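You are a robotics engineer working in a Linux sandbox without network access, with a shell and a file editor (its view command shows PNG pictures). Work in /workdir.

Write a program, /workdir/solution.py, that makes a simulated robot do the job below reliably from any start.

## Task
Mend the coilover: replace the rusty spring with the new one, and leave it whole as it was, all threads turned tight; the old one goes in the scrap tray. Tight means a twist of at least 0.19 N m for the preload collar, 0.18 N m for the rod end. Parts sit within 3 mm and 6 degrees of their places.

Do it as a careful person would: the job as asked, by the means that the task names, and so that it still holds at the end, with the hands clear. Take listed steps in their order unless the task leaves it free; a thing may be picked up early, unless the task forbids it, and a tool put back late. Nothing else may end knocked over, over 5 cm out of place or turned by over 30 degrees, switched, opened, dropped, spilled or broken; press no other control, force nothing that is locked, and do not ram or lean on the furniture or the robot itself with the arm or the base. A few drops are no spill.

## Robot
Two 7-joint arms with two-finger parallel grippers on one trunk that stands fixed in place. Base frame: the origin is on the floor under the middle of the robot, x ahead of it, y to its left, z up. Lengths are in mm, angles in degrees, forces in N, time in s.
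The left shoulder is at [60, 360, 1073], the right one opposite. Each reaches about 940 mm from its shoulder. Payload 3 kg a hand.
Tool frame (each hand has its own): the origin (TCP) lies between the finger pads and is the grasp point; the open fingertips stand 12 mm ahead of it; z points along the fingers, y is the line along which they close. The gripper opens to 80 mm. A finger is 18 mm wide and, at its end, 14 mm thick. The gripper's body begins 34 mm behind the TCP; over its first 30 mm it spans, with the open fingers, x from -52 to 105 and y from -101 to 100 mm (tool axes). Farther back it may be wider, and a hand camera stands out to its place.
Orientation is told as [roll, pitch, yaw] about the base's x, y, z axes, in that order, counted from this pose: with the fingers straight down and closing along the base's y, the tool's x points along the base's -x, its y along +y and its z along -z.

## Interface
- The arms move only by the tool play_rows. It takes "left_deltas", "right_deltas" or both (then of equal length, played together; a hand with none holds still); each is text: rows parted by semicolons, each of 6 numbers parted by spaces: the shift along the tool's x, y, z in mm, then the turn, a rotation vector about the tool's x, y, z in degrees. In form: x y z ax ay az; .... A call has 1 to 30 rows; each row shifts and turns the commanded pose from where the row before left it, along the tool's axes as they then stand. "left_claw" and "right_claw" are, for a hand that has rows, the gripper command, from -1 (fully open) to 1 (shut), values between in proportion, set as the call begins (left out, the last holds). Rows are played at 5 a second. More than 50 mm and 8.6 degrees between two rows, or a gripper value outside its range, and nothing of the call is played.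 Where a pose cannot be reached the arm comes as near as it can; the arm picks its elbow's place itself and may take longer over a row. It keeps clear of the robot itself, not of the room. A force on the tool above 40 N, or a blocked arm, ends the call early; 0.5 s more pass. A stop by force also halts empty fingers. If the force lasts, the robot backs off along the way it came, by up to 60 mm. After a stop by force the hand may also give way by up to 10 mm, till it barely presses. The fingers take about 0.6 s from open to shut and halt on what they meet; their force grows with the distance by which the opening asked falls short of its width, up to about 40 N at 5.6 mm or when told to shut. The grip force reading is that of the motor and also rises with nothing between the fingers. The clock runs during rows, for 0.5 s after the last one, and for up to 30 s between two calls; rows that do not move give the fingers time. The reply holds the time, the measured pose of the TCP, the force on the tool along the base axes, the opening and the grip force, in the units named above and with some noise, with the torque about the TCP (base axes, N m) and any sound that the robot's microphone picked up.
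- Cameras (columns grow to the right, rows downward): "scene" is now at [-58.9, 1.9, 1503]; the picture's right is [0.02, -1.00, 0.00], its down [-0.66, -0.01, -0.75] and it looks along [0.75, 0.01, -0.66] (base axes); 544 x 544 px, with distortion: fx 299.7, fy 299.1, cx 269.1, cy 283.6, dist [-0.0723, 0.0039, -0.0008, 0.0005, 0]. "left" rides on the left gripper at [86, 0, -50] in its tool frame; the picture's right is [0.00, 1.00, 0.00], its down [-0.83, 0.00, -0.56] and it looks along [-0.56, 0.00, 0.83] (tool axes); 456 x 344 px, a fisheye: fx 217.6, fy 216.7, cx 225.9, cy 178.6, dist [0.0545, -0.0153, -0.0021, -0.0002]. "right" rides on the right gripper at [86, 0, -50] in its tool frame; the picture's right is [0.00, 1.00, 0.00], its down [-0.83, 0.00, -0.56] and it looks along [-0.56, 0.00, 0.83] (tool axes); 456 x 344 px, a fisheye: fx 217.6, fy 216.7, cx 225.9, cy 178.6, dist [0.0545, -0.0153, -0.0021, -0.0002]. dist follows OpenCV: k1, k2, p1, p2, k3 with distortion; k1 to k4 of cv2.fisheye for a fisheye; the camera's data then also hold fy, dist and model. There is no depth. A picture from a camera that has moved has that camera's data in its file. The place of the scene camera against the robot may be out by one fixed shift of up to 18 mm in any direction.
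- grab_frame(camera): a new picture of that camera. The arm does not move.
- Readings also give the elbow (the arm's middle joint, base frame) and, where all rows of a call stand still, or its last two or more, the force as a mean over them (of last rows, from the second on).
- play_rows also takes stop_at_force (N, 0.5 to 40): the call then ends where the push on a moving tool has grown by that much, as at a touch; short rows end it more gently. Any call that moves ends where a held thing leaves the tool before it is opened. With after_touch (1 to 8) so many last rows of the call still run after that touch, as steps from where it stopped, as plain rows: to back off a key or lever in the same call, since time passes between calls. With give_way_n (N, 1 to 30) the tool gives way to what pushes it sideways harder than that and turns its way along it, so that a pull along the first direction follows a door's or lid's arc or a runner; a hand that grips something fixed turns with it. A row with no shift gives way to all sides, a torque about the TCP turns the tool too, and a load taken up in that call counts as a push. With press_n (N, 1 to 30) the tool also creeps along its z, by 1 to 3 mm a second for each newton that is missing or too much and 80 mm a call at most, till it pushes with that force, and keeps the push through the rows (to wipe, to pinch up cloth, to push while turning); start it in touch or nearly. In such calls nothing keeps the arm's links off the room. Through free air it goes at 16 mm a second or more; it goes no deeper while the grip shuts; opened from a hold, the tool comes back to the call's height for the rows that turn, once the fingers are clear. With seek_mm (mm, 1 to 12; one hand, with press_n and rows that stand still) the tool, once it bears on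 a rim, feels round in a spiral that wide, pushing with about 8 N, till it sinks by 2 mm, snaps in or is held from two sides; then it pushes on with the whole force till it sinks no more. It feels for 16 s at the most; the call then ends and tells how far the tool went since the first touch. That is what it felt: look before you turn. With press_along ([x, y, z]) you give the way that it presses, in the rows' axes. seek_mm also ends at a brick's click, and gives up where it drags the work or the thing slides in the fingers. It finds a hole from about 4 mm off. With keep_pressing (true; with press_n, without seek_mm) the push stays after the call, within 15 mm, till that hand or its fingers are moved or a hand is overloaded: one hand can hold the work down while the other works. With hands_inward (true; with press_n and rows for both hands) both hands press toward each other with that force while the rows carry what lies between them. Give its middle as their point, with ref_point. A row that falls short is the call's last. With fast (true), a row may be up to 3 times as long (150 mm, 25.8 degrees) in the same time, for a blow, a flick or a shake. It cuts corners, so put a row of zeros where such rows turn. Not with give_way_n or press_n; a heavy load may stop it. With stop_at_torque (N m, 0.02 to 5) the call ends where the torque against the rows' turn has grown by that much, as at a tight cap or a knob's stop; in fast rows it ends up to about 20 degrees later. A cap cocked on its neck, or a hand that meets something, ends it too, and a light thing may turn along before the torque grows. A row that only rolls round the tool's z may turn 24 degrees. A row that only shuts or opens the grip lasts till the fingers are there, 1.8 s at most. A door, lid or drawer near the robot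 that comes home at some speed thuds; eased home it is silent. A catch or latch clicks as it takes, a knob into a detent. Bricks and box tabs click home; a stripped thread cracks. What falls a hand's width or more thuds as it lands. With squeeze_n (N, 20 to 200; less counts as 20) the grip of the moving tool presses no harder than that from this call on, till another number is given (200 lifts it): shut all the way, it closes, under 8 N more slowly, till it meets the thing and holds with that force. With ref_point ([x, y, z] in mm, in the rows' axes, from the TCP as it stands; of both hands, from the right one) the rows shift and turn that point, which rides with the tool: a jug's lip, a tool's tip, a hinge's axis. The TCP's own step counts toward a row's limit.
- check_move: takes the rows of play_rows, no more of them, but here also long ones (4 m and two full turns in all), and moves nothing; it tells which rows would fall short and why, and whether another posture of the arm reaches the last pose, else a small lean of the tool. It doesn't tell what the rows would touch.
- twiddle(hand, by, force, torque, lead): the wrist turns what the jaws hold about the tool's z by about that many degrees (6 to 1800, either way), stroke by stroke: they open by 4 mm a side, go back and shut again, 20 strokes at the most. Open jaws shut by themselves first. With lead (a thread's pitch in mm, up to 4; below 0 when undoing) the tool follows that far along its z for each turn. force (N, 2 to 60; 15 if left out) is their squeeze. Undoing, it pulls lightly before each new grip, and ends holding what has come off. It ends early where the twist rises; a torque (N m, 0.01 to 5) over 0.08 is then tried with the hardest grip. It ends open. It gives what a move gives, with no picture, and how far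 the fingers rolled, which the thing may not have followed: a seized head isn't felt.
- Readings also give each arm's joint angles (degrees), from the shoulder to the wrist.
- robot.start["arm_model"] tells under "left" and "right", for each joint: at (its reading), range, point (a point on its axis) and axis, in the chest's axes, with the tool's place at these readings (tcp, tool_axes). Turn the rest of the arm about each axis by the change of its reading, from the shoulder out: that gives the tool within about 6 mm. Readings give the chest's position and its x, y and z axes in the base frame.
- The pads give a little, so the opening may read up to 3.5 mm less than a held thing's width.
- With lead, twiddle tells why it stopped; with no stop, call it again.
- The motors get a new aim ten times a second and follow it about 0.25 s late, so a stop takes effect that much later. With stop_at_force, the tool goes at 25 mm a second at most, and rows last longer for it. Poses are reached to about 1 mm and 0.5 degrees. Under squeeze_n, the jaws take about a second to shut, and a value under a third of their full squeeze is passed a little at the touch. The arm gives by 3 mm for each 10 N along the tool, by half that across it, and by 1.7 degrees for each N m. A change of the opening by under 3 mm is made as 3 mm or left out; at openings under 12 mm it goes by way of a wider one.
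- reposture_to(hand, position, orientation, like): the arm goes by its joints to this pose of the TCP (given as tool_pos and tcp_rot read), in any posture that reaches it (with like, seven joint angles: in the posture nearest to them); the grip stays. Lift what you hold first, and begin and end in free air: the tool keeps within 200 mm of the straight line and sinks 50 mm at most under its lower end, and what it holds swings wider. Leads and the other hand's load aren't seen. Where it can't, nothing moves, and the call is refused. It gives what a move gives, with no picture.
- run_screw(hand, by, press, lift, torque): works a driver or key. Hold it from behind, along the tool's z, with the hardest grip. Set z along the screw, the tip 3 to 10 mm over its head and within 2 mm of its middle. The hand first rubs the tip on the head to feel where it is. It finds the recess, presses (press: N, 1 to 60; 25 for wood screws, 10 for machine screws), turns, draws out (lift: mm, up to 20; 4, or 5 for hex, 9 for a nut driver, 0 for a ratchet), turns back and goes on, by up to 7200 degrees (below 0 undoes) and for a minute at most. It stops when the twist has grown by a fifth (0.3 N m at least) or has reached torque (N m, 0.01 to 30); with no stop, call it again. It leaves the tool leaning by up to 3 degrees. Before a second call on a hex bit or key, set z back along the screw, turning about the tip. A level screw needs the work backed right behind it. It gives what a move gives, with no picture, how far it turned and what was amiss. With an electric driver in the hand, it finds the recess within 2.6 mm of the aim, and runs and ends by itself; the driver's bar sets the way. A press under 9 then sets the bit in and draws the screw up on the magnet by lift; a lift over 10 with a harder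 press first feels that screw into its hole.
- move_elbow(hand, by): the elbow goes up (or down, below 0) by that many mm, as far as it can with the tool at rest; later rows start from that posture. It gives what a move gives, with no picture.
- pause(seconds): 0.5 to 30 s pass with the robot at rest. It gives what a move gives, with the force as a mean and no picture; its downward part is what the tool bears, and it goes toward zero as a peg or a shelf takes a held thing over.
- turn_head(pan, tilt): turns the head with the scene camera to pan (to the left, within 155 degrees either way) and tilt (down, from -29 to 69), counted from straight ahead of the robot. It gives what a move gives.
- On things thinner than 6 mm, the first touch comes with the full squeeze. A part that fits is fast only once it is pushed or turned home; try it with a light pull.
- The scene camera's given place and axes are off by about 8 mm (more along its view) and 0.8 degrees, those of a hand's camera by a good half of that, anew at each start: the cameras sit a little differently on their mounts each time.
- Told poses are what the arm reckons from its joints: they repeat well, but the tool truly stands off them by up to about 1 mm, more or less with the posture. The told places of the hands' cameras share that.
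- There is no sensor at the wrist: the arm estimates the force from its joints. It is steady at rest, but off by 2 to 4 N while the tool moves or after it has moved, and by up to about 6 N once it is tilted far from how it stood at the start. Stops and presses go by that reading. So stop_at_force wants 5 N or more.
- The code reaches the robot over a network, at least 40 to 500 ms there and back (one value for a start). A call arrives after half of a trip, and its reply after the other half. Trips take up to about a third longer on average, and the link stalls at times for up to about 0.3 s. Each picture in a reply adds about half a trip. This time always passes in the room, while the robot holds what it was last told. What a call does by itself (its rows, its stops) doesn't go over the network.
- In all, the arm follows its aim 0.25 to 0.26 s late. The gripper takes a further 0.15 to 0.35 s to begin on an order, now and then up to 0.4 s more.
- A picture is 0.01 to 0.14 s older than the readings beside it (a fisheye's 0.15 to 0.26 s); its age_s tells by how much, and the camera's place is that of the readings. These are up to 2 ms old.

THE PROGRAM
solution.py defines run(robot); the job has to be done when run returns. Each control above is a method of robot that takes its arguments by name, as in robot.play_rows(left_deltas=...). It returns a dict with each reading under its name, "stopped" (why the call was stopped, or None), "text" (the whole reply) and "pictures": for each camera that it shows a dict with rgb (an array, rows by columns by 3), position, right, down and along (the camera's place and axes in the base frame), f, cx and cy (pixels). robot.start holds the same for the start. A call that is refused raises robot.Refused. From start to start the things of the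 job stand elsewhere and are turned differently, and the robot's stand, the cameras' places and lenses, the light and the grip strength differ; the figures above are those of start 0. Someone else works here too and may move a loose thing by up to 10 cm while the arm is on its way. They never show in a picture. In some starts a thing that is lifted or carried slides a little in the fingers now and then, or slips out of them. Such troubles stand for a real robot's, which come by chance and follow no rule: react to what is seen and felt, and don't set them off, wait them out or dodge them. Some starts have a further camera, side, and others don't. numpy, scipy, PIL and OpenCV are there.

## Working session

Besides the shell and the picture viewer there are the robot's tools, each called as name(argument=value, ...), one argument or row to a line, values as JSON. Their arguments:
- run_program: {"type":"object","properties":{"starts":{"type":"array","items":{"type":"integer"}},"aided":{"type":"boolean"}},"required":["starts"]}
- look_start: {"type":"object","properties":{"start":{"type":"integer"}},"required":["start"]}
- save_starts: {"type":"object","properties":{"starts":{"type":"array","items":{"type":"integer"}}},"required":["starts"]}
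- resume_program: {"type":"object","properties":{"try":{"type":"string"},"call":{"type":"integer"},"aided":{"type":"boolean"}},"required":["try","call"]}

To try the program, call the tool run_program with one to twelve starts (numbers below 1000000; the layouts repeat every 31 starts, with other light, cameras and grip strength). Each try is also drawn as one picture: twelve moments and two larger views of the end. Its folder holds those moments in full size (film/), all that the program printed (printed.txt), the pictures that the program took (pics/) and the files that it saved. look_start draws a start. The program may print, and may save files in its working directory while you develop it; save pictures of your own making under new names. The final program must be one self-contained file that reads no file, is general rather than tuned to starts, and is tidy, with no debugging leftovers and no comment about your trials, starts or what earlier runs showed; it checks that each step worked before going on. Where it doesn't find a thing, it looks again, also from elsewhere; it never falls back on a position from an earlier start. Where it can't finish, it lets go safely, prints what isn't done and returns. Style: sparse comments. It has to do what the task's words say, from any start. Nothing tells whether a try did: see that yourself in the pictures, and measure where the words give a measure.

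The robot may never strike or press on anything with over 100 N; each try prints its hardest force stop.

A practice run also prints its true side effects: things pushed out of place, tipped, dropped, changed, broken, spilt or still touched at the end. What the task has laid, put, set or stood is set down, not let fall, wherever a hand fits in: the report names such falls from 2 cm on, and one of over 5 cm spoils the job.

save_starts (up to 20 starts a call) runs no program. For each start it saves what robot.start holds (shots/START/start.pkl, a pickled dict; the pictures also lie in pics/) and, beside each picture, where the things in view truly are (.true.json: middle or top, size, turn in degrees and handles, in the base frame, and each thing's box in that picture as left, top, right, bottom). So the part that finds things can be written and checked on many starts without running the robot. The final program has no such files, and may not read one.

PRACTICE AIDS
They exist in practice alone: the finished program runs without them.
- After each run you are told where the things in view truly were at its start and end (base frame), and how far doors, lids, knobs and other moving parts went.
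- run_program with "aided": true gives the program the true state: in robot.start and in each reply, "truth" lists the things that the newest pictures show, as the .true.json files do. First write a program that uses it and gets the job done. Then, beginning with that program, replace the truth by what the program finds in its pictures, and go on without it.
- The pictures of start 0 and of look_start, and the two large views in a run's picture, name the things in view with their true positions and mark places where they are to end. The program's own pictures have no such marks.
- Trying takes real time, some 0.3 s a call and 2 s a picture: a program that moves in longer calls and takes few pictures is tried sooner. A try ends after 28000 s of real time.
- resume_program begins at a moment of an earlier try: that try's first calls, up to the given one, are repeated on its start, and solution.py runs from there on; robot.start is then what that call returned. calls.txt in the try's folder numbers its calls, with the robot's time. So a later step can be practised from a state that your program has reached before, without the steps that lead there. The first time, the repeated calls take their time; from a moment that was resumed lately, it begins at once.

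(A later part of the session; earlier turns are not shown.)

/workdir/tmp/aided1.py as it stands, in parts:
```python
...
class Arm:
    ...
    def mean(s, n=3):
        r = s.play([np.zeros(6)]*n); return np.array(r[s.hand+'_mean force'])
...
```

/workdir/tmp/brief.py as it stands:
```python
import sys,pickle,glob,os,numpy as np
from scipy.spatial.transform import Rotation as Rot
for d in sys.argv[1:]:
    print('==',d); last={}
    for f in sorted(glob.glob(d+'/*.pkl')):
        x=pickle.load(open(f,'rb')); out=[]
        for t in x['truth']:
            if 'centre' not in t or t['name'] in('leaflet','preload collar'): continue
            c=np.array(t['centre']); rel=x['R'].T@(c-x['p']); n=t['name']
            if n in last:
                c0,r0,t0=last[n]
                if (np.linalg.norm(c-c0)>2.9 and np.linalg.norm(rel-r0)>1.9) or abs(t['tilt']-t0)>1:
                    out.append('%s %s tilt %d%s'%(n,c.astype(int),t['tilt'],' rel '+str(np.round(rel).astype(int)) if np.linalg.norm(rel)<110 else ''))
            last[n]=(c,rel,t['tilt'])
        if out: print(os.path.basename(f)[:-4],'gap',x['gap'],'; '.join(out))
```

View /workdir/tmp/m.png

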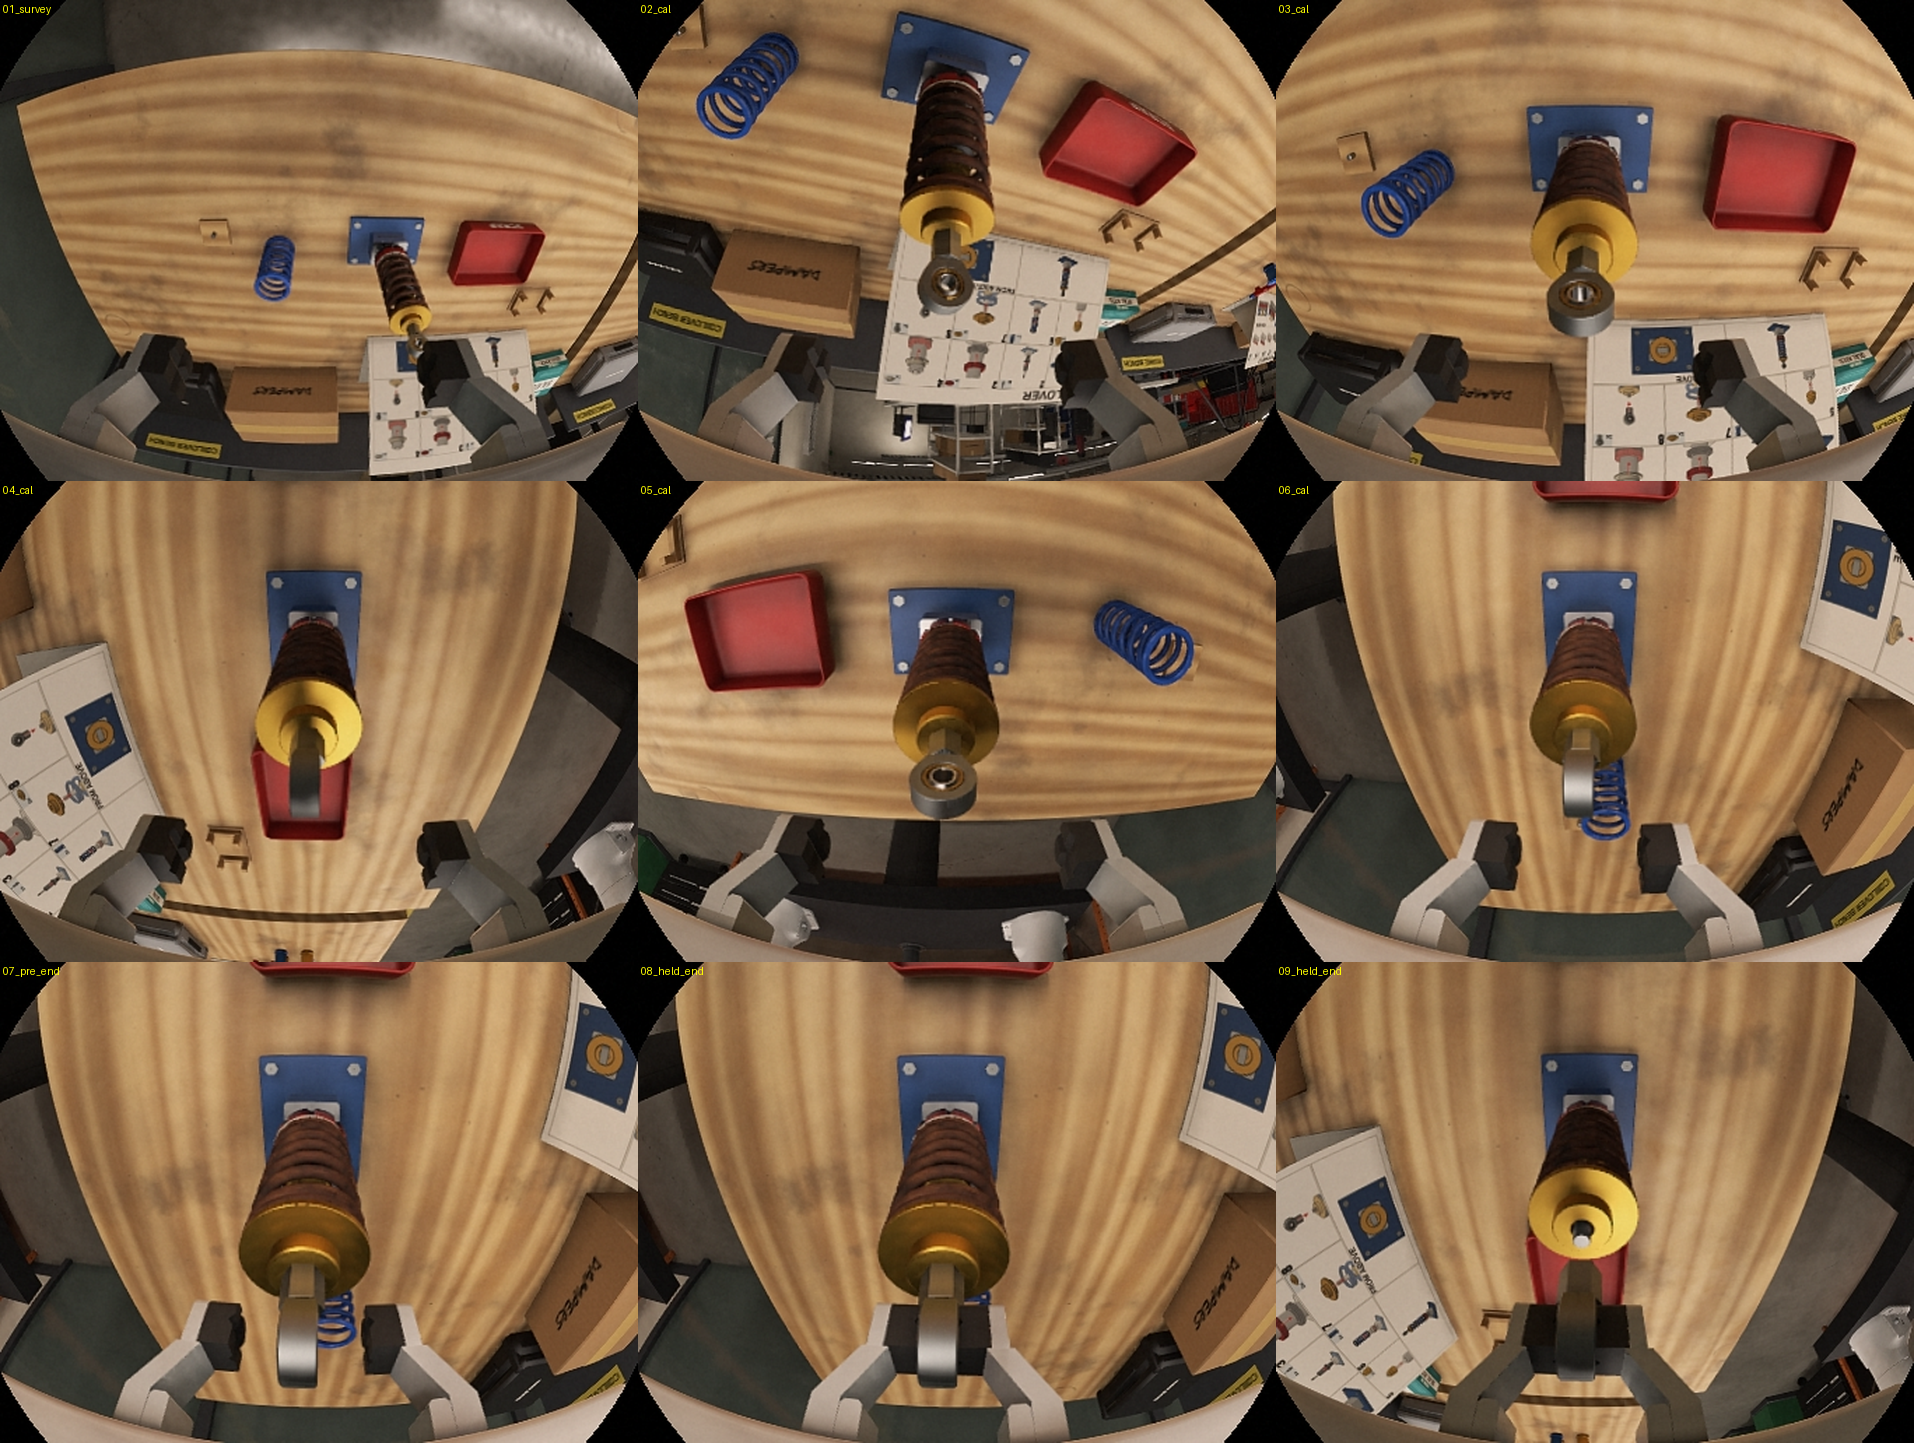

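View /workdir/start0/pics/000_scene.png

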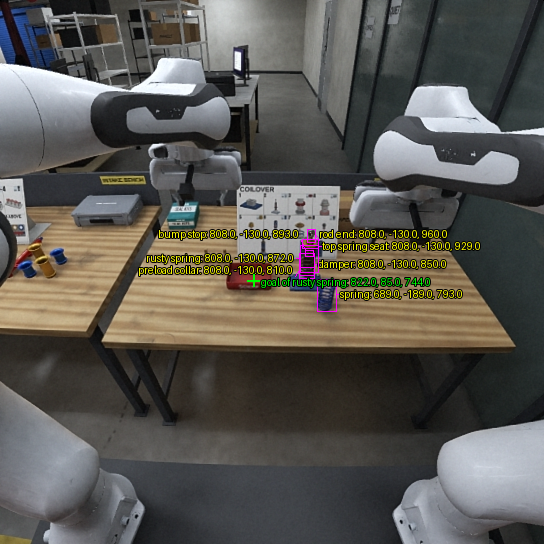

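```bash
cd /workdir && python3 tmp/brief.py runs/009_start{1,4,6,10,11} | cut -c1-210 | grep -v -E "^(09|10|11|12|13|18|19|25|26|27)_.*xxxx" | awk 'NR<=140' | grep -E "==|tilt [1-9]|gap 0|gap -|seat" | head -70
```

```text
== runs/009_start1
20_left_seat gap 50.0 top spring seat [ 619 -480  749] tilt 0 rel [ 1  0 65]
25_held_rusty gap 52.6 spring guide [740 -16 746] tilt 180
39_held_seat gap 0.0 top spring seat [ 592 -451  749] tilt 0
== runs/009_start4
20_left_seat gap 50.4 top spring seat [ 619 -479  749] tilt 0 rel [ 0  1 65]
36_left_new gap 79.8 damper [ 810 -129  850] tilt 2; spring guide [ 810 -129  823] tilt 2; bump stop [ 811 -128  894] tilt 2 rel [  8   1 107]; spring [ 815 -126  980] tilt 3 rel [-5  2 22]; rusty spring [ 813 
37_pre_seat2 gap 49.8 damper [ 808 -137  851] tilt 5; spring guide [ 809 -134  824] tilt 5; bump stop [ 808 -141  894] tilt 5; spring [ 788 -180  969] tilt 39; rusty spring [ 810 -137  875] tilt 2
39_held_seat gap 24.9 damper [ 812 -128  851] tilt 3; spring guide [ 811 -129  823] tilt 3; bump stop [ 814 -127  894] tilt 3 rel [-6  2 84]; spring [ 862 -142  963] tilt 50 rel [-55 -11  16]; top spring seat [
41_left_seat2 gap 39.9 damper [ 809 -130  850] tilt 0; spring guide [ 809 -130  822] tilt 0; bump stop [ 808 -130  894] tilt 0 rel [ 3  0 95]; spring [ 853 -146  965] tilt 47 rel [-44 -15  25]; top spring seat 
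44_held_end gap 11.1 top spring seat [ 648 -543  754] tilt 162
45_held_end gap 11.1 top spring seat [ 649 -546  749] tilt 180
46_held_end gap 0.0 spring guide [ 807 -130  822] tilt 0; spring [ 888 -138  772] tilt 96; rod end [797   0 747] tilt 96; rusty spring [ 808 -130  872] tilt 0 rel [  2  -2 103]; scrap tray [819 120 760] tilt 0
== runs/009_start6
20_left_seat gap 49.7 top spring seat [ 619 -479  749] tilt 0 rel [-1 -1 66]
35_held_new gap 0.0 bump stop [ 805 -181  894] tilt 1 rel [54  1 35]
39_held_seat gap 0.0 top spring seat [ 614 -429  749] tilt 0
== runs/009_start10
20_left_seat gap 49.8 top spring seat [ 620 -480  749] tilt 0 rel [ 0  0 66]
24_held_rusty gap 52.4 spring guide [ 807 -129  880] tilt 18
33_held_new gap 0.0 spring [ 862 -396  767] tilt 90
41_left_seat2 gap 39.5 top spring seat [ 808 -130  908] tilt 0 rel [ 0  1 82]
== runs/009_start11
10_peg_far gap 10.0 rod end [ 794 -416  973] tilt 11 rel [-4  1 30]
14_left_end gap 40.0 rod end [ 842 -393  747] tilt 96
20_left_seat gap 49.7 top spring seat [ 620 -480  749] tilt 0 rel [ 0  0 66]
26_held_rusty gap 52.9 spring guide [851  69 750] tilt 180
27_left_rusty gap 79.9 spring guide [850  76 750] tilt 180; rusty spring [790  34 790] tilt 65
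```

```bash
cd /workdir && ls runs/013_start13/*.pkl | head -20; python3 - <<'E'
import pickle,glob,numpy as np
for f in sorted(glob.glob('runs/013_start13/0[1-3]_hand.pkl')):
    d=pickle.load(open(f,'rb')); p=d['pic']
    print(f,d['p'],np.round(d['R'],2).tolist(),d['gap'],{k:v for k,v in p.items() if k!='rgb'})
s=pickle.load(open('shots/0/start.pkl','rb'))
print(s['arm_model']['right'])
E
```

```text
runs/013_start13/01_hand.pkl
runs/013_start13/02_hand.pkl
runs/013_start13/03_hand.pkl
runs/013_start13/04_held_end.pkl
runs/013_start13/05_enddown.pkl
runs/013_start13/06_left_end.pkl
runs/013_start13/07_left_end.pkl
runs/013_start13/08_left_seat.pkl
runs/013_start13/09_up12.pkl
runs/013_start13/10_wiggled.pkl
runs/013_start13/11_up20.pkl
runs/013_start13/12_held_rusty.pkl
runs/013_start13/13_pre_new.pkl
runs/013_start13/14_spring_off.pkl
runs/013_start13/15_spring_off.pkl
runs/013_start13/16_spring_off.pkl
runs/013_start13/17_left_new.pkl
runs/013_start13/18_seat_off.pkl
runs/013_start13/19_seat_off.pkl
runs/013_start13/20_seat_off.pkl
runs/013_start13/01_hand.pkl [ 559.6 -129.4 1049.6] [[-1.0, 0.0, 0.0], [0.0, 1.0, 0.0], [0.0, 0.0, -1.0]] 80.0 {'position': array([ 561. ,  140.6, 1056.7]), 'right': array([ 1.    , -0.0014, -0.0028]), 'down': array([0.0027, 0.0066, 1.    ]), 'along': array([-0.0014, -1.    ,  0.0066]), 'f': 217.6, 'cx': 225.9, 'cy': 178.6, 'fy': 216.7, 'dist': array([ 0.0545, -0.0153, -0.0021, -0.0002]), 'model': 'fisheye', 'age_s': 0.168}
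runs/013_start13/02_hand.pkl [ 559.8 -159.9 1049.9] [[-0.0, -1.0, -0.0], [-1.0, 0.0, 0.0], [0.0, 0.0, -1.0]] 80.0 {'position': array([ 561. ,  140.6, 1056.7]), 'right': array([ 1.    , -0.0013, -0.0028]), 'down': array([0.0027, 0.0063, 1.    ]), 'along': array([-0.0012, -1.    ,  0.0063]), 'f': 217.6, 'cx': 225.9, 'cy': 178.6, 'fy': 216.7, 'dist': array([ 0.0545, -0.0153, -0.0021, -0.0002]), 'model': 'fisheye', 'age_s': 0.176}
runs/013_start13/03_hand.pkl [ 559.8 -159.8 1049.9] [[-0.0, -1.0, -0.0], [-1.0, 0.0, 0.0], [0.0, 0.0, -1.0]] 12.7 {'position': array([ 561. ,  140.6, 1056.8]), 'right': array([ 1.    , -0.0012, -0.0028]), 'down': array([0.0027, 0.0063, 1.    ]), 'along': array([-0.0012, -1.    ,  0.0063]), 'f': 217.6, 'cx': 225.9, 'cy': 178.6, 'fy': 216.7, 'dist': array([ 0.0545, -0.0153, -0.0021, -0.0002]), 'model': 'fisheye', 'age_s': 0.185}
{'at': [5.82, -24.38, 7.18, 128.87, 3.01, 75.28, 11.54], 'range': [[-164.0, 164.0], [-99.0, 99.0], [-164.0, 164.0], [6.0, 174.0], [-164.0, 164.0], [-33.0, 179.0], [-209.0, 119.0]], 'point': [[60.0, -360.0, 0.0], [60.0, -360.0, 0.0], [-69.8, -373.2, 287.8], [3.3, -355.4, 321.6], [386.8, -272.2, 304.2], [386.8, -272.2, 304.2], [473.2, -254.6, 197.4]], 'axis': [[0.0, 0.0, 1.0], [-0.1015, 0.9948, 0.0], [-0.4107, -0.0419, 0.9108], [-0.2139, 0.9755, -0.0516], [0.9478, 0.1945, -0.2528], [-0.2012, 0.9796, -0.0007], [0.0016, -0.0004, -1.0]], 'slides': [False, False, False, False, False, False, False], 'tcp': [473.3, -254.6, 97.4], 'tool_axes': [[-1.0, -0.0012, -0.0015], [-0.0012, 1.0, -0.0004], [0.0016, -0.0004, -1.0]]}
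```

```bash
cd /workdir && cat > tmp/cam.py <<'E'
import numpy as np, cv2, pickle
def proj(pic,P):
    A=np.array([pic['right'],pic['down'],pic['along']]); d=(np.asarray(P,float)-pic['position'])@A.T
    r=np.hypot(d[...,0],d[...,1])+1e-12; th=np.arctan2(r,d[...,2]); k=pic['dist']; t2=th*th
    s=th*(1+t2*(k[0]+t2*(k[1]+t2*(k[2]+t2*k[3]))))/r
    return np.stack([pic['f']*d[...,0]*s+pic['cx'],pic['fy']*d[...,1]*s+pic['cy']],-1)
E
python3 - <<'E'
import sys; sys.path.insert(0,'tmp')
from cam import *
from PIL import Image
ims=[]
for n,ax in (('01',0),('02',1),('03',1)):
    d=pickle.load(open('runs/013_start13/%s_hand.pkl'%n,'rb'))
    S=2.4
    u,v=np.meshgrid(np.arange(-130,130,1/S),np.arange(-300,30,1/S))
    P=d['p']+u[...,None]*d['R'][:,ax]+v[...,None]*d['R'][:,2]
    m=proj(d['pic'],P).astype(np.float32)
    im=cv2.remap(d['pic']['rgb'],m[...,0],m[...,1],cv2.INTER_CUBIC)
    im=(255*(im/255.)**0.6).astype(np.uint8)
    for a in range(-120,121,20):
        for b in range(-300,21,20):
            cv2.circle(im,(int((a+130)*S),int((b+300)*S)),2 if a==0 or b%100==0 else 1,(255,255,0),-1)
    ims.append(im)
Image.fromarray(np.hstack(ims)).save('tmp/m.png')
E
```

```text
(no output)
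```

View /workdir/tmp/m.png

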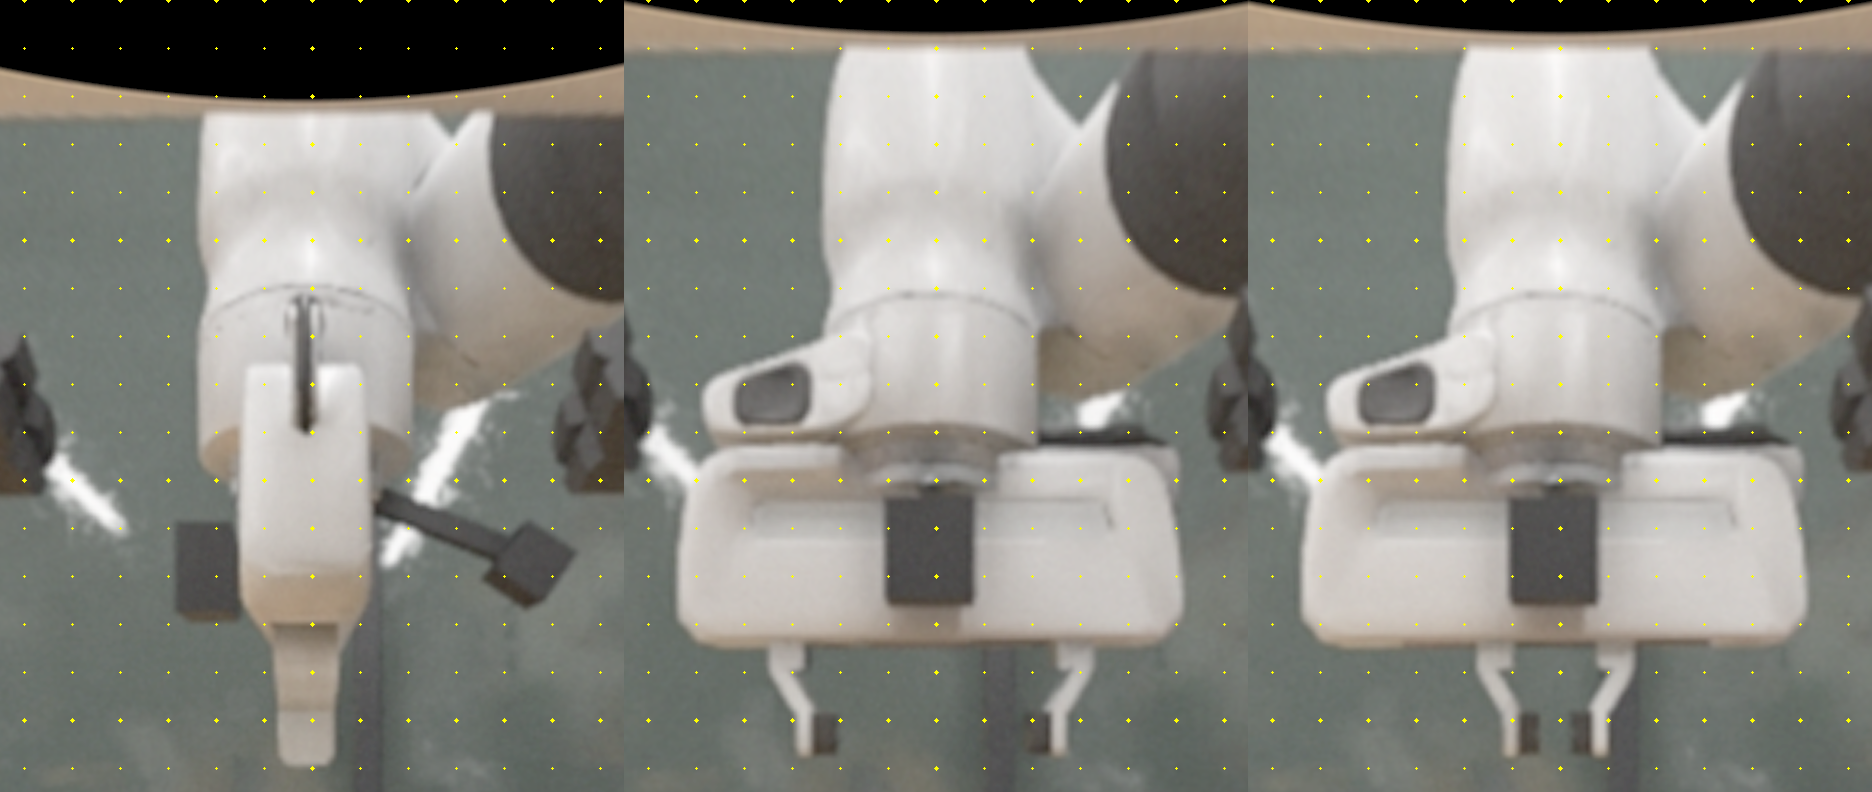

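```bash
cd /workdir
python3 - <<'E'
import pickle
d=pickle.load(open('runs/009_start10/03_cal.pkl','rb'))
for t in d['truth']: print(t)
d=pickle.load(open('runs/009_start11/14_left_end.pkl','rb'))
for t in d['truth']:
    if t['name']=='rod end': print(t)
E
grep -rh -i "fall short\|falls short\|reach" runs/*/printed.txt | sort | uniq -c | sort -rn | head -8 | cut -c1-400
```

```text
{'name': 'damper', 'centre': [808.0, -130.0, 850.0], 'size': [54.0, 54.0, 196.0], 'yaw': -90.0, 'tilt': 0, 'foot_top_z': [752.0, 948.0]}
{'name': 'spring guide', 'centre': [808.0, -130.0, 822.0], 'size': [53.0, 53.0, 13.0], 'yaw': -89.0, 'tilt': 0, 'foot_top_z': [816.0, 829.0]}
{'name': 'bump stop', 'centre': [808.0, -130.0, 893.0], 'size': [28.0, 28.0, 23.0], 'yaw': -90.0, 'tilt': 0, 'foot_top_z': [882.0, 905.0]}
{'name': 'spring', 'centre': [827.0, -311.0, 793.0], 'size': [56.0, 56.0, 109.0], 'yaw': -68.0, 'tilt': 0, 'foot_top_z': [739.0, 848.0]}
{'name': 'top spring seat', 'centre': [808.0, -130.0, 929.0], 'size': [53.0, 53.0, 19.0], 'yaw': -90.0, 'tilt': 0, 'foot_top_z': [920.0, 939.0]}
{'name': 'preload collar', 'centre': [808.0, -130.0, 810.0], 'size': [54.0, 54.0, 12.0], 'yaw': -90.0, 'tilt': 0, 'foot_top_z': [804.0, 816.0]}
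{'name': 'rod end', 'centre': [808.0, -130.0, 960.0], 'size': [26.0, 16.0, 43.0], 'yaw': -90.0, 'tilt': 0, 'foot_top_z': [939.0, 982.0]}
{'name': 'rusty spring', 'centre': [808.0, -130.0, 872.0], 'size': [56.0, 56.0, 109.0], 'yaw': -90.0, 'tilt': 0, 'foot_top_z': [818.0, 927.0]}
{'name': 'scrap', 'top': [822.0, 85.0, 744.0], 'size': [164.0, 114.0], 'yaw': -90.0}
{'name': 'scrap tray', 'centre': [822.0, 85.0, 760.0], 'size': [170.0, 120.0, 40.0], 'yaw': -90.0, 'tilt': 0, 'foot_top_z': [740.0, 780.0]}
{'name': 'peg board', 'centre': [793.0, -420.0, 749.0], 'size': [50.0, 50.0, 19.0], 'yaw': -90.0, 'tilt': 0, 'foot_top_z': [740.0, 759.0]}
{'name': 'leaflet', 'centre': [1156.0, 76.0, 873.0], 'size': [420.0, 193.0, 265.0], 'yaw': -91.0, 'tilt': 0, 'foot_top_z': [740.0, 1005.0]}
{'name': 'rod end', 'centre': [842.0, -393.0, 747.0], 'size': [26.0, 16.0, 43.0], 'yaw': -148.0, 'tilt': 96, 'foot_top_z': [737.0, 758.0]}
      1      ['right hand out of reach, approached as far as the arm can: row 1 (row 1: the arm is stretched; short by 7.0 mm and 0.0 degrees)']
```

```bash
cd /workdir && cat > tmp/crop.py <<'E'
import sys,os; sys.path.insert(0,'/workdir/tmp')
from cam import *
from PIL import Image,ImageDraw
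out,cols,size,name,mm=sys.argv[1],int(sys.argv[2]),int(sys.argv[3]),sys.argv[4],float(sys.argv[5])
ims=[]
for f in sys.argv[6:]:
    d=pickle.load(open(f,'rb')); t=[t for t in d['truth'] if t['name']==name]
    if not t: continue
    c=np.array(t[0]['centre']); w=c-d['pic']['position']; w/=np.linalg.norm(w)
    r=np.cross(w,[0,0,1.]); r/=np.linalg.norm(r); dn=np.cross(w,r)
    u,v=np.meshgrid(np.linspace(-mm,mm,size),np.linspace(-mm,mm,size))
    m=proj(d['pic'],c+u[...,None]*r+v[...,None]*dn).astype(np.float32)
    i=Image.fromarray(cv2.remap(d['pic']['rgb'],m[...,0],m[...,1],cv2.INTER_CUBIC))
    ImageDraw.Draw(i).text((3,3),f[5:-4],fill=(0,255,255)); ims.append(i)
W=Image.new('RGB',(size*cols,size*((len(ims)+cols-1)//cols)))
for k,i in enumerate(ims): W.paste(i,((k%cols)*size,(k//cols)*size))
W.save(out)
E
python3 tmp/crop.py tmp/m.png 5 380 spring 75 runs/009_start10/{02,10,30,31,33}_*.pkl runs/009_start2/{29,30,32,34,35}_*.pkl; python3 tmp/crop.py tmp/m2.png 6 300 "rod end" 32 runs/009_start10/{02,03,04,09,12,14}_*.pkl runs/009_start11/{10,14,42}_*.pkl runs/009_start4/46_*.pkl runs/013_start13/0[67]*.pkl
```

```text
(no output)
```

View /workdir/tmp/m.png

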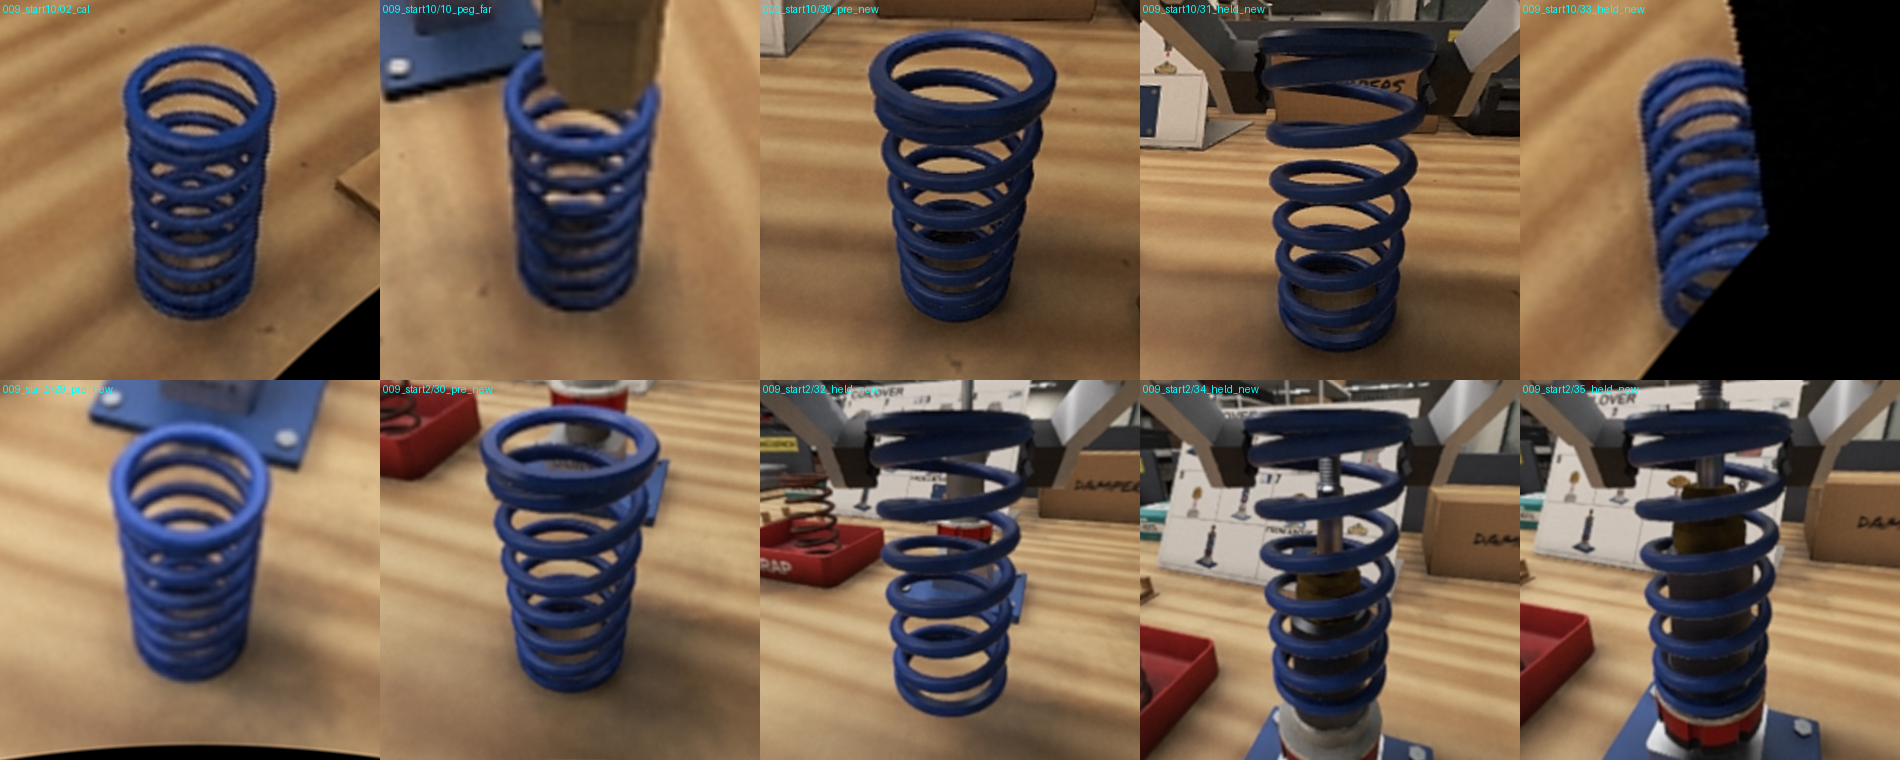

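View /workdir/tmp/m2.png

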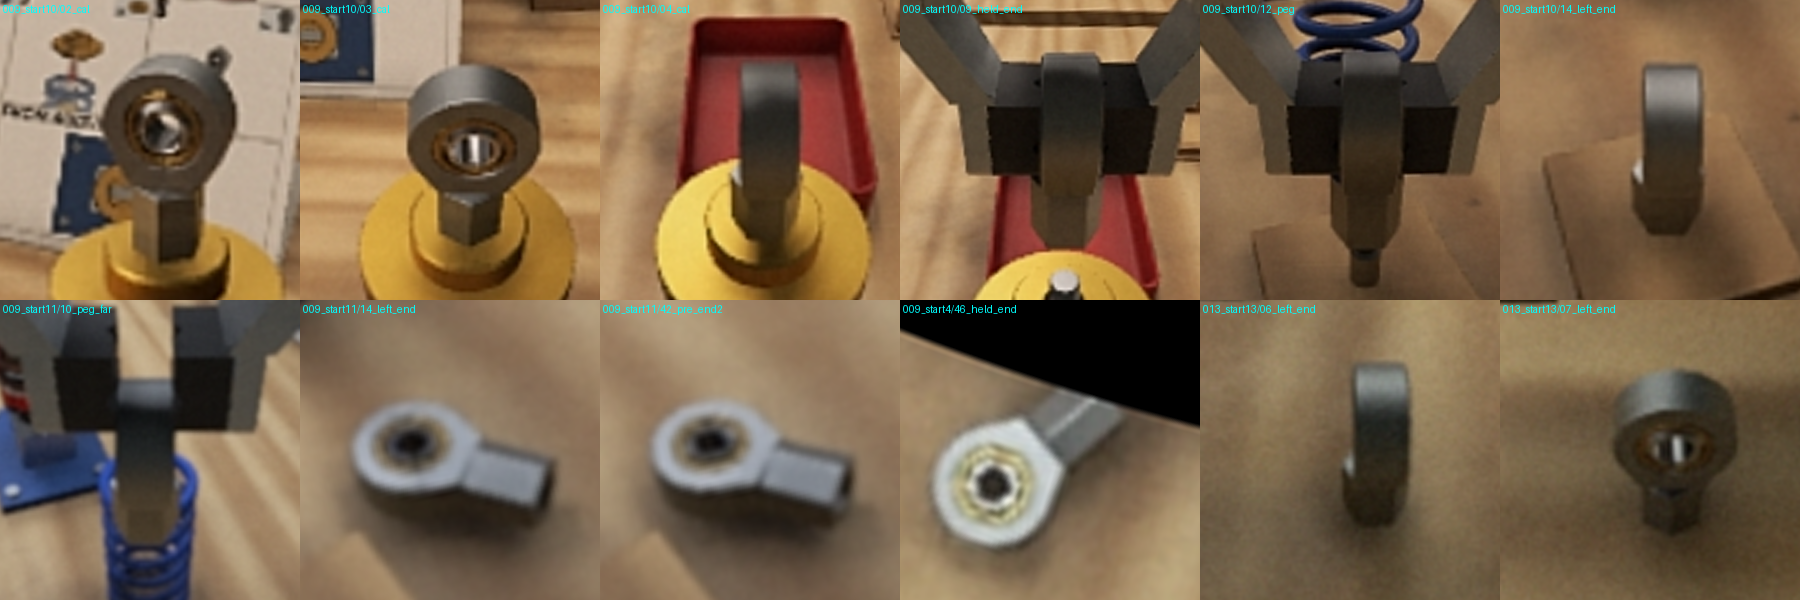

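```bash
mkdir -p /workdir/src && cd /workdir && python3 - <<'E'
import pickle,numpy as np,sys,cv2
sys.path.insert(0,'tmp')
from cam import proj
for s in range(16):
    st=pickle.load(open('shots/%d/start.pkl'%s,'rb')); p=st['pictures']['right']; im=p['rgb'].astype(float)
    X,Y=np.meshgrid(np.arange(520,950,5),np.arange(-700,200,5)); uv=proj(p,np.stack([X,Y,X*0+740],-1)).reshape(-1,2)
    ok=(np.hypot(uv[:,0]-228,uv[:,1]-172)<220)&(uv[:,1]<235)&(uv[:,1]>0); c=im[uv[ok,1].astype(int),uv[ok,0].astype(int)]
    m=np.median(c,0)
    v,u=np.mgrid[:344,:456]; r=np.hypot(u-p['cx'],v-p['cy']); lit=im.max(2)>25
    print(s,m,np.round(np.log(m[[0,2]]/m[1]),3),p['f'],p['cx'],p['cy'],'rmax',round(r[lit].max(),1),'corner',im[:10,:10].mean().round(1),im[:10,:10].max(),list(st['pictures']), st['right_tool_pos'], st['right_tcp_rot'], st['left_tool_pos'], st['chest position'])
E
```

```text
0 [158. 132.  98.] [ 0.18  -0.298] 217.6 225.9 178.6 rmax 254.5 corner 0.4 3.0 ['scene', 'right', 'left'] [473.1, -254.9, 1170.4] [0.0, -0.1, 0.0] [595.8, 172.8, 1188.5] [0.1, 0.1, 1072.9]
1 [178. 147. 109.] [ 0.191 -0.299] 217.6 225.9 178.6 rmax 255.4 corner 0.6 4.0 ['scene', 'right', 'left'] [575.3, -297.9, 1226.1] [0.0, 0.0, 0.1] [609.1, 197.7, 1176.1] [0.0, 0.1, 1073.1]
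2 [181. 147. 107.] [ 0.208 -0.318] 217.6 225.9 178.6 rmax 254.5 corner 0.2 2.0 ['scene', 'right', 'left'] [514.0, -292.9, 1174.5] [0.0, 0.0, -0.1] [496.2, 180.4, 1136.5] [0.0, 0.2, 1073.1]
3 [190. 151. 109.] [ 0.23  -0.326] 217.6 225.9 178.6 rmax 254.5 corner 0.9 6.0 ['scene', 'right', 'left'] [526.7, -264.8, 1229.1] [0.0, 0.0, 0.0] [565.5, 164.3, 1209.9] [0.1, -0.0, 1073.0]
4 [168. 140. 100.] [ 0.182 -0.336] 217.6 225.9 178.6 rmax 254.0 corner 0.7 6.0 ['scene', 'right', 'left'] [508.7, -229.9, 1160.2] [0.0, 0.0, -0.1] [594.8, 114.7, 1226.1] [-0.1, 0.0, 1073.2]
5 [209. 162. 115.] [ 0.255 -0.343] 217.6 225.9 178.6 rmax 253.6 corner 0.4 3.0 ['scene', 'right', 'left'] [484.3, -247.8, 1188.6] [0.0, 0.0, 0.0] [527.5, 126.8, 1159.6] [-0.1, 0.0, 1073.1]
6 [189. 149. 101.] [ 0.238 -0.389] 217.6 225.9 178.6 rmax 254.2 corner 0.3 2.0 ['scene', 'right', 'left'] [574.7, -311.8, 1187.3] [0.0, 0.0, 0.0] [533.1, 123.6, 1206.6] [-0.0, -0.3, 1072.8]
7 [155. 129.  99.] [ 0.184 -0.265] 217.6 225.9 178.6 rmax 253.6 corner 0.3 3.0 ['scene', 'right', 'left'] [415.5, -355.0, 1221.2] [0.0, 0.0, 0.0] [523.6, 66.3, 1209.6] [-0.1, 0.0, 1073.1]
8 [184. 150. 108.] [ 0.204 -0.329] 217.6 225.9 178.6 rmax 254.9 corner 0.3 2.0 ['scene', 'right', 'left'] [489.9, -287.3, 1151.0] [0.0, -0.1, 0.0] [542.5, 131.7, 1171.4] [0.0, 0.1, 1073.0]
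9 [167. 131.  96.] [ 0.243 -0.311] 217.6 225.9 178.6 rmax 254.0 corner 1.1 6.0 ['scene', 'right', 'left'] [568.7, -305.6, 1206.2] [-0.1, 0.0, 0.0] [600.8, 237.1, 1123.1] [-0.1, -0.0, 1073.0]
10 [166. 126.  84.] [ 0.276 -0.405] 217.6 225.9 178.6 rmax 254.0 corner 0.3 3.0 ['scene', 'right', 'left'] [587.1, -309.9, 1155.6] [0.0, 0.0, 0.0] [549.5, 148.8, 1131.2] [-0.0, -0.1, 1073.0]
11 [161. 134. 103.] [ 0.184 -0.263] 217.6 225.9 178.6 rmax 254.5 corner 0.3 3.0 ['scene', 'right', 'left'] [604.3, -346.1, 1213.9] [0.0, 0.1, 0.0] [500.6, 125.6, 1154.5] [-0.2, 0.2, 1073.1]
12 [199. 152. 105.] [ 0.269 -0.37 ] 217.6 225.9 178.6 rmax 255.2 corner 0.4 3.0 ['scene', 'right', 'left'] [467.6, -305.2, 1128.1] [0.0, 0.0, -0.1] [661.8, 147.7, 1136.2] [0.0, -0.2, 1073.0]
13 [164. 136.  94.] [ 0.187 -0.369] 217.6 225.9 178.6 rmax 254.5 corner 0.6 5.0 ['scene', 'right', 'left'] [527.6, -334.0, 1173.0] [0.0, 0.0, 0.0] [526.9, 174.0, 1191.4] [0.1, 0.0, 1072.9]
14 [200. 156. 107.] [ 0.248 -0.377] 217.6 225.9 178.6 rmax 255.0 corner 0.4 2.0 ['scene', 'right', 'left'] [466.7, -333.7, 1133.9] [0.0, -0.1, 0.0] [650.3, 146.8, 1174.9] [0.1, -0.0, 1073.0]
15 [201. 165. 121.] [ 0.197 -0.31 ] 217.6 225.9 178.6 rmax 253.1 corner 0.8 6.0 ['scene', 'right', 'left'] [445.3, -348.9, 1168.1] [0.0, 0.0, -0.1] [592.9, 39.9, 1137.9] [-0.0, -0.1, 1073.0]
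```

```bash
cd /workdir && cat > src/10_geometry.py <<'E'
"""Swap the rusty spring of a coilover for the new one. Lengths in mm, angles in degrees."""
from functools import cached_property

import cv2
import numpy as np
from scipy.ndimage import gaussian_filter1d
from scipy.spatial import cKDTree
from scipy.spatial.transform import Rotation

X, Y, Z = np.eye(3)
norm, inv = np.linalg.norm, np.linalg.inv


def unit(v):
    return v / (norm(v, axis=-1, keepdims=True) + 1e-12)


def wrap(angle, period=360):
    return (angle + period / 2) % period - period / 2


def bearing(v):
    return np.degrees(np.arctan2(v[1], v[0]))


def frame(place=(0, 0, 0), axes=np.eye(3)):
    T = np.eye(4)
    T[:3, :3], T[:3, 3] = axes, place
    return T


def turn(vector):
    return frame(axes=Rotation.from_rotvec(vector, degrees=True).as_matrix())


def turn_of(T):
    return Rotation.from_matrix(T[:3, :3]).as_rotvec(degrees=True)


def at(T):
    return T[:3, 3].copy()


def apply(T, points):
    return np.asarray(points, float) @ T[:3, :3].T + T[:3, 3]


def about(point, motion):
    return frame(point) @ motion @ frame(-point)


def tilt(T):
    return np.degrees(np.arccos(np.clip(T[2, 2], -1, 1)))


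def ring(radius, z, n=36, phase=0):
    a = np.radians(phase + np.arange(n) * 360 / n)
    return np.c_[radius * np.cos(a), radius * np.sin(a), np.full(n, z)]


def drum(radius, low, high, n=36, phase=0):
    return np.r_[ring(radius, low, n, phase), ring(radius, high, n, phase)]


def grid(xs, ys, zs):
    return np.stack(np.meshgrid(xs, ys, zs), -1).reshape(-1, 3).astype(float)


E
cat > tmp/colours.py <<'E'
import sys,glob; sys.path.insert(0,'tmp')
exec(open('src/10_geometry.py').read())
from cam import *
import matplotlib; matplotlib.use('Agg'); import matplotlib.pyplot as plt
E
python3 -c "import matplotlib" ; python3 -c "import scipy,cv2,numpy,sys; print(scipy.__version__,cv2.__version__,numpy.__version__,sys.version)"
python3 tmp/crop.py tmp/m.png 6 310 "top spring seat" 38 runs/009_start10/{15,16,17,19,20}_*.pkl runs/009_start4/{45,46}_*.pkl runs/009_start1/{01,05,20,41}_*.pkl runs/009_start6/{02,06,17,37}_*.pkl runs/009_start13/{05,22,40}_*.pkl
```

```text
1.16.1 4.12.0 2.3.5 3.13.15 (main, Aug  5 2026, 12:25:43) [GCC 15.3.0]Traceback (most recent call last):
  File "<string>", line 1, in <module>
    import matplotlib
ModuleNotFoundError: No module named 'matplotlib'
```

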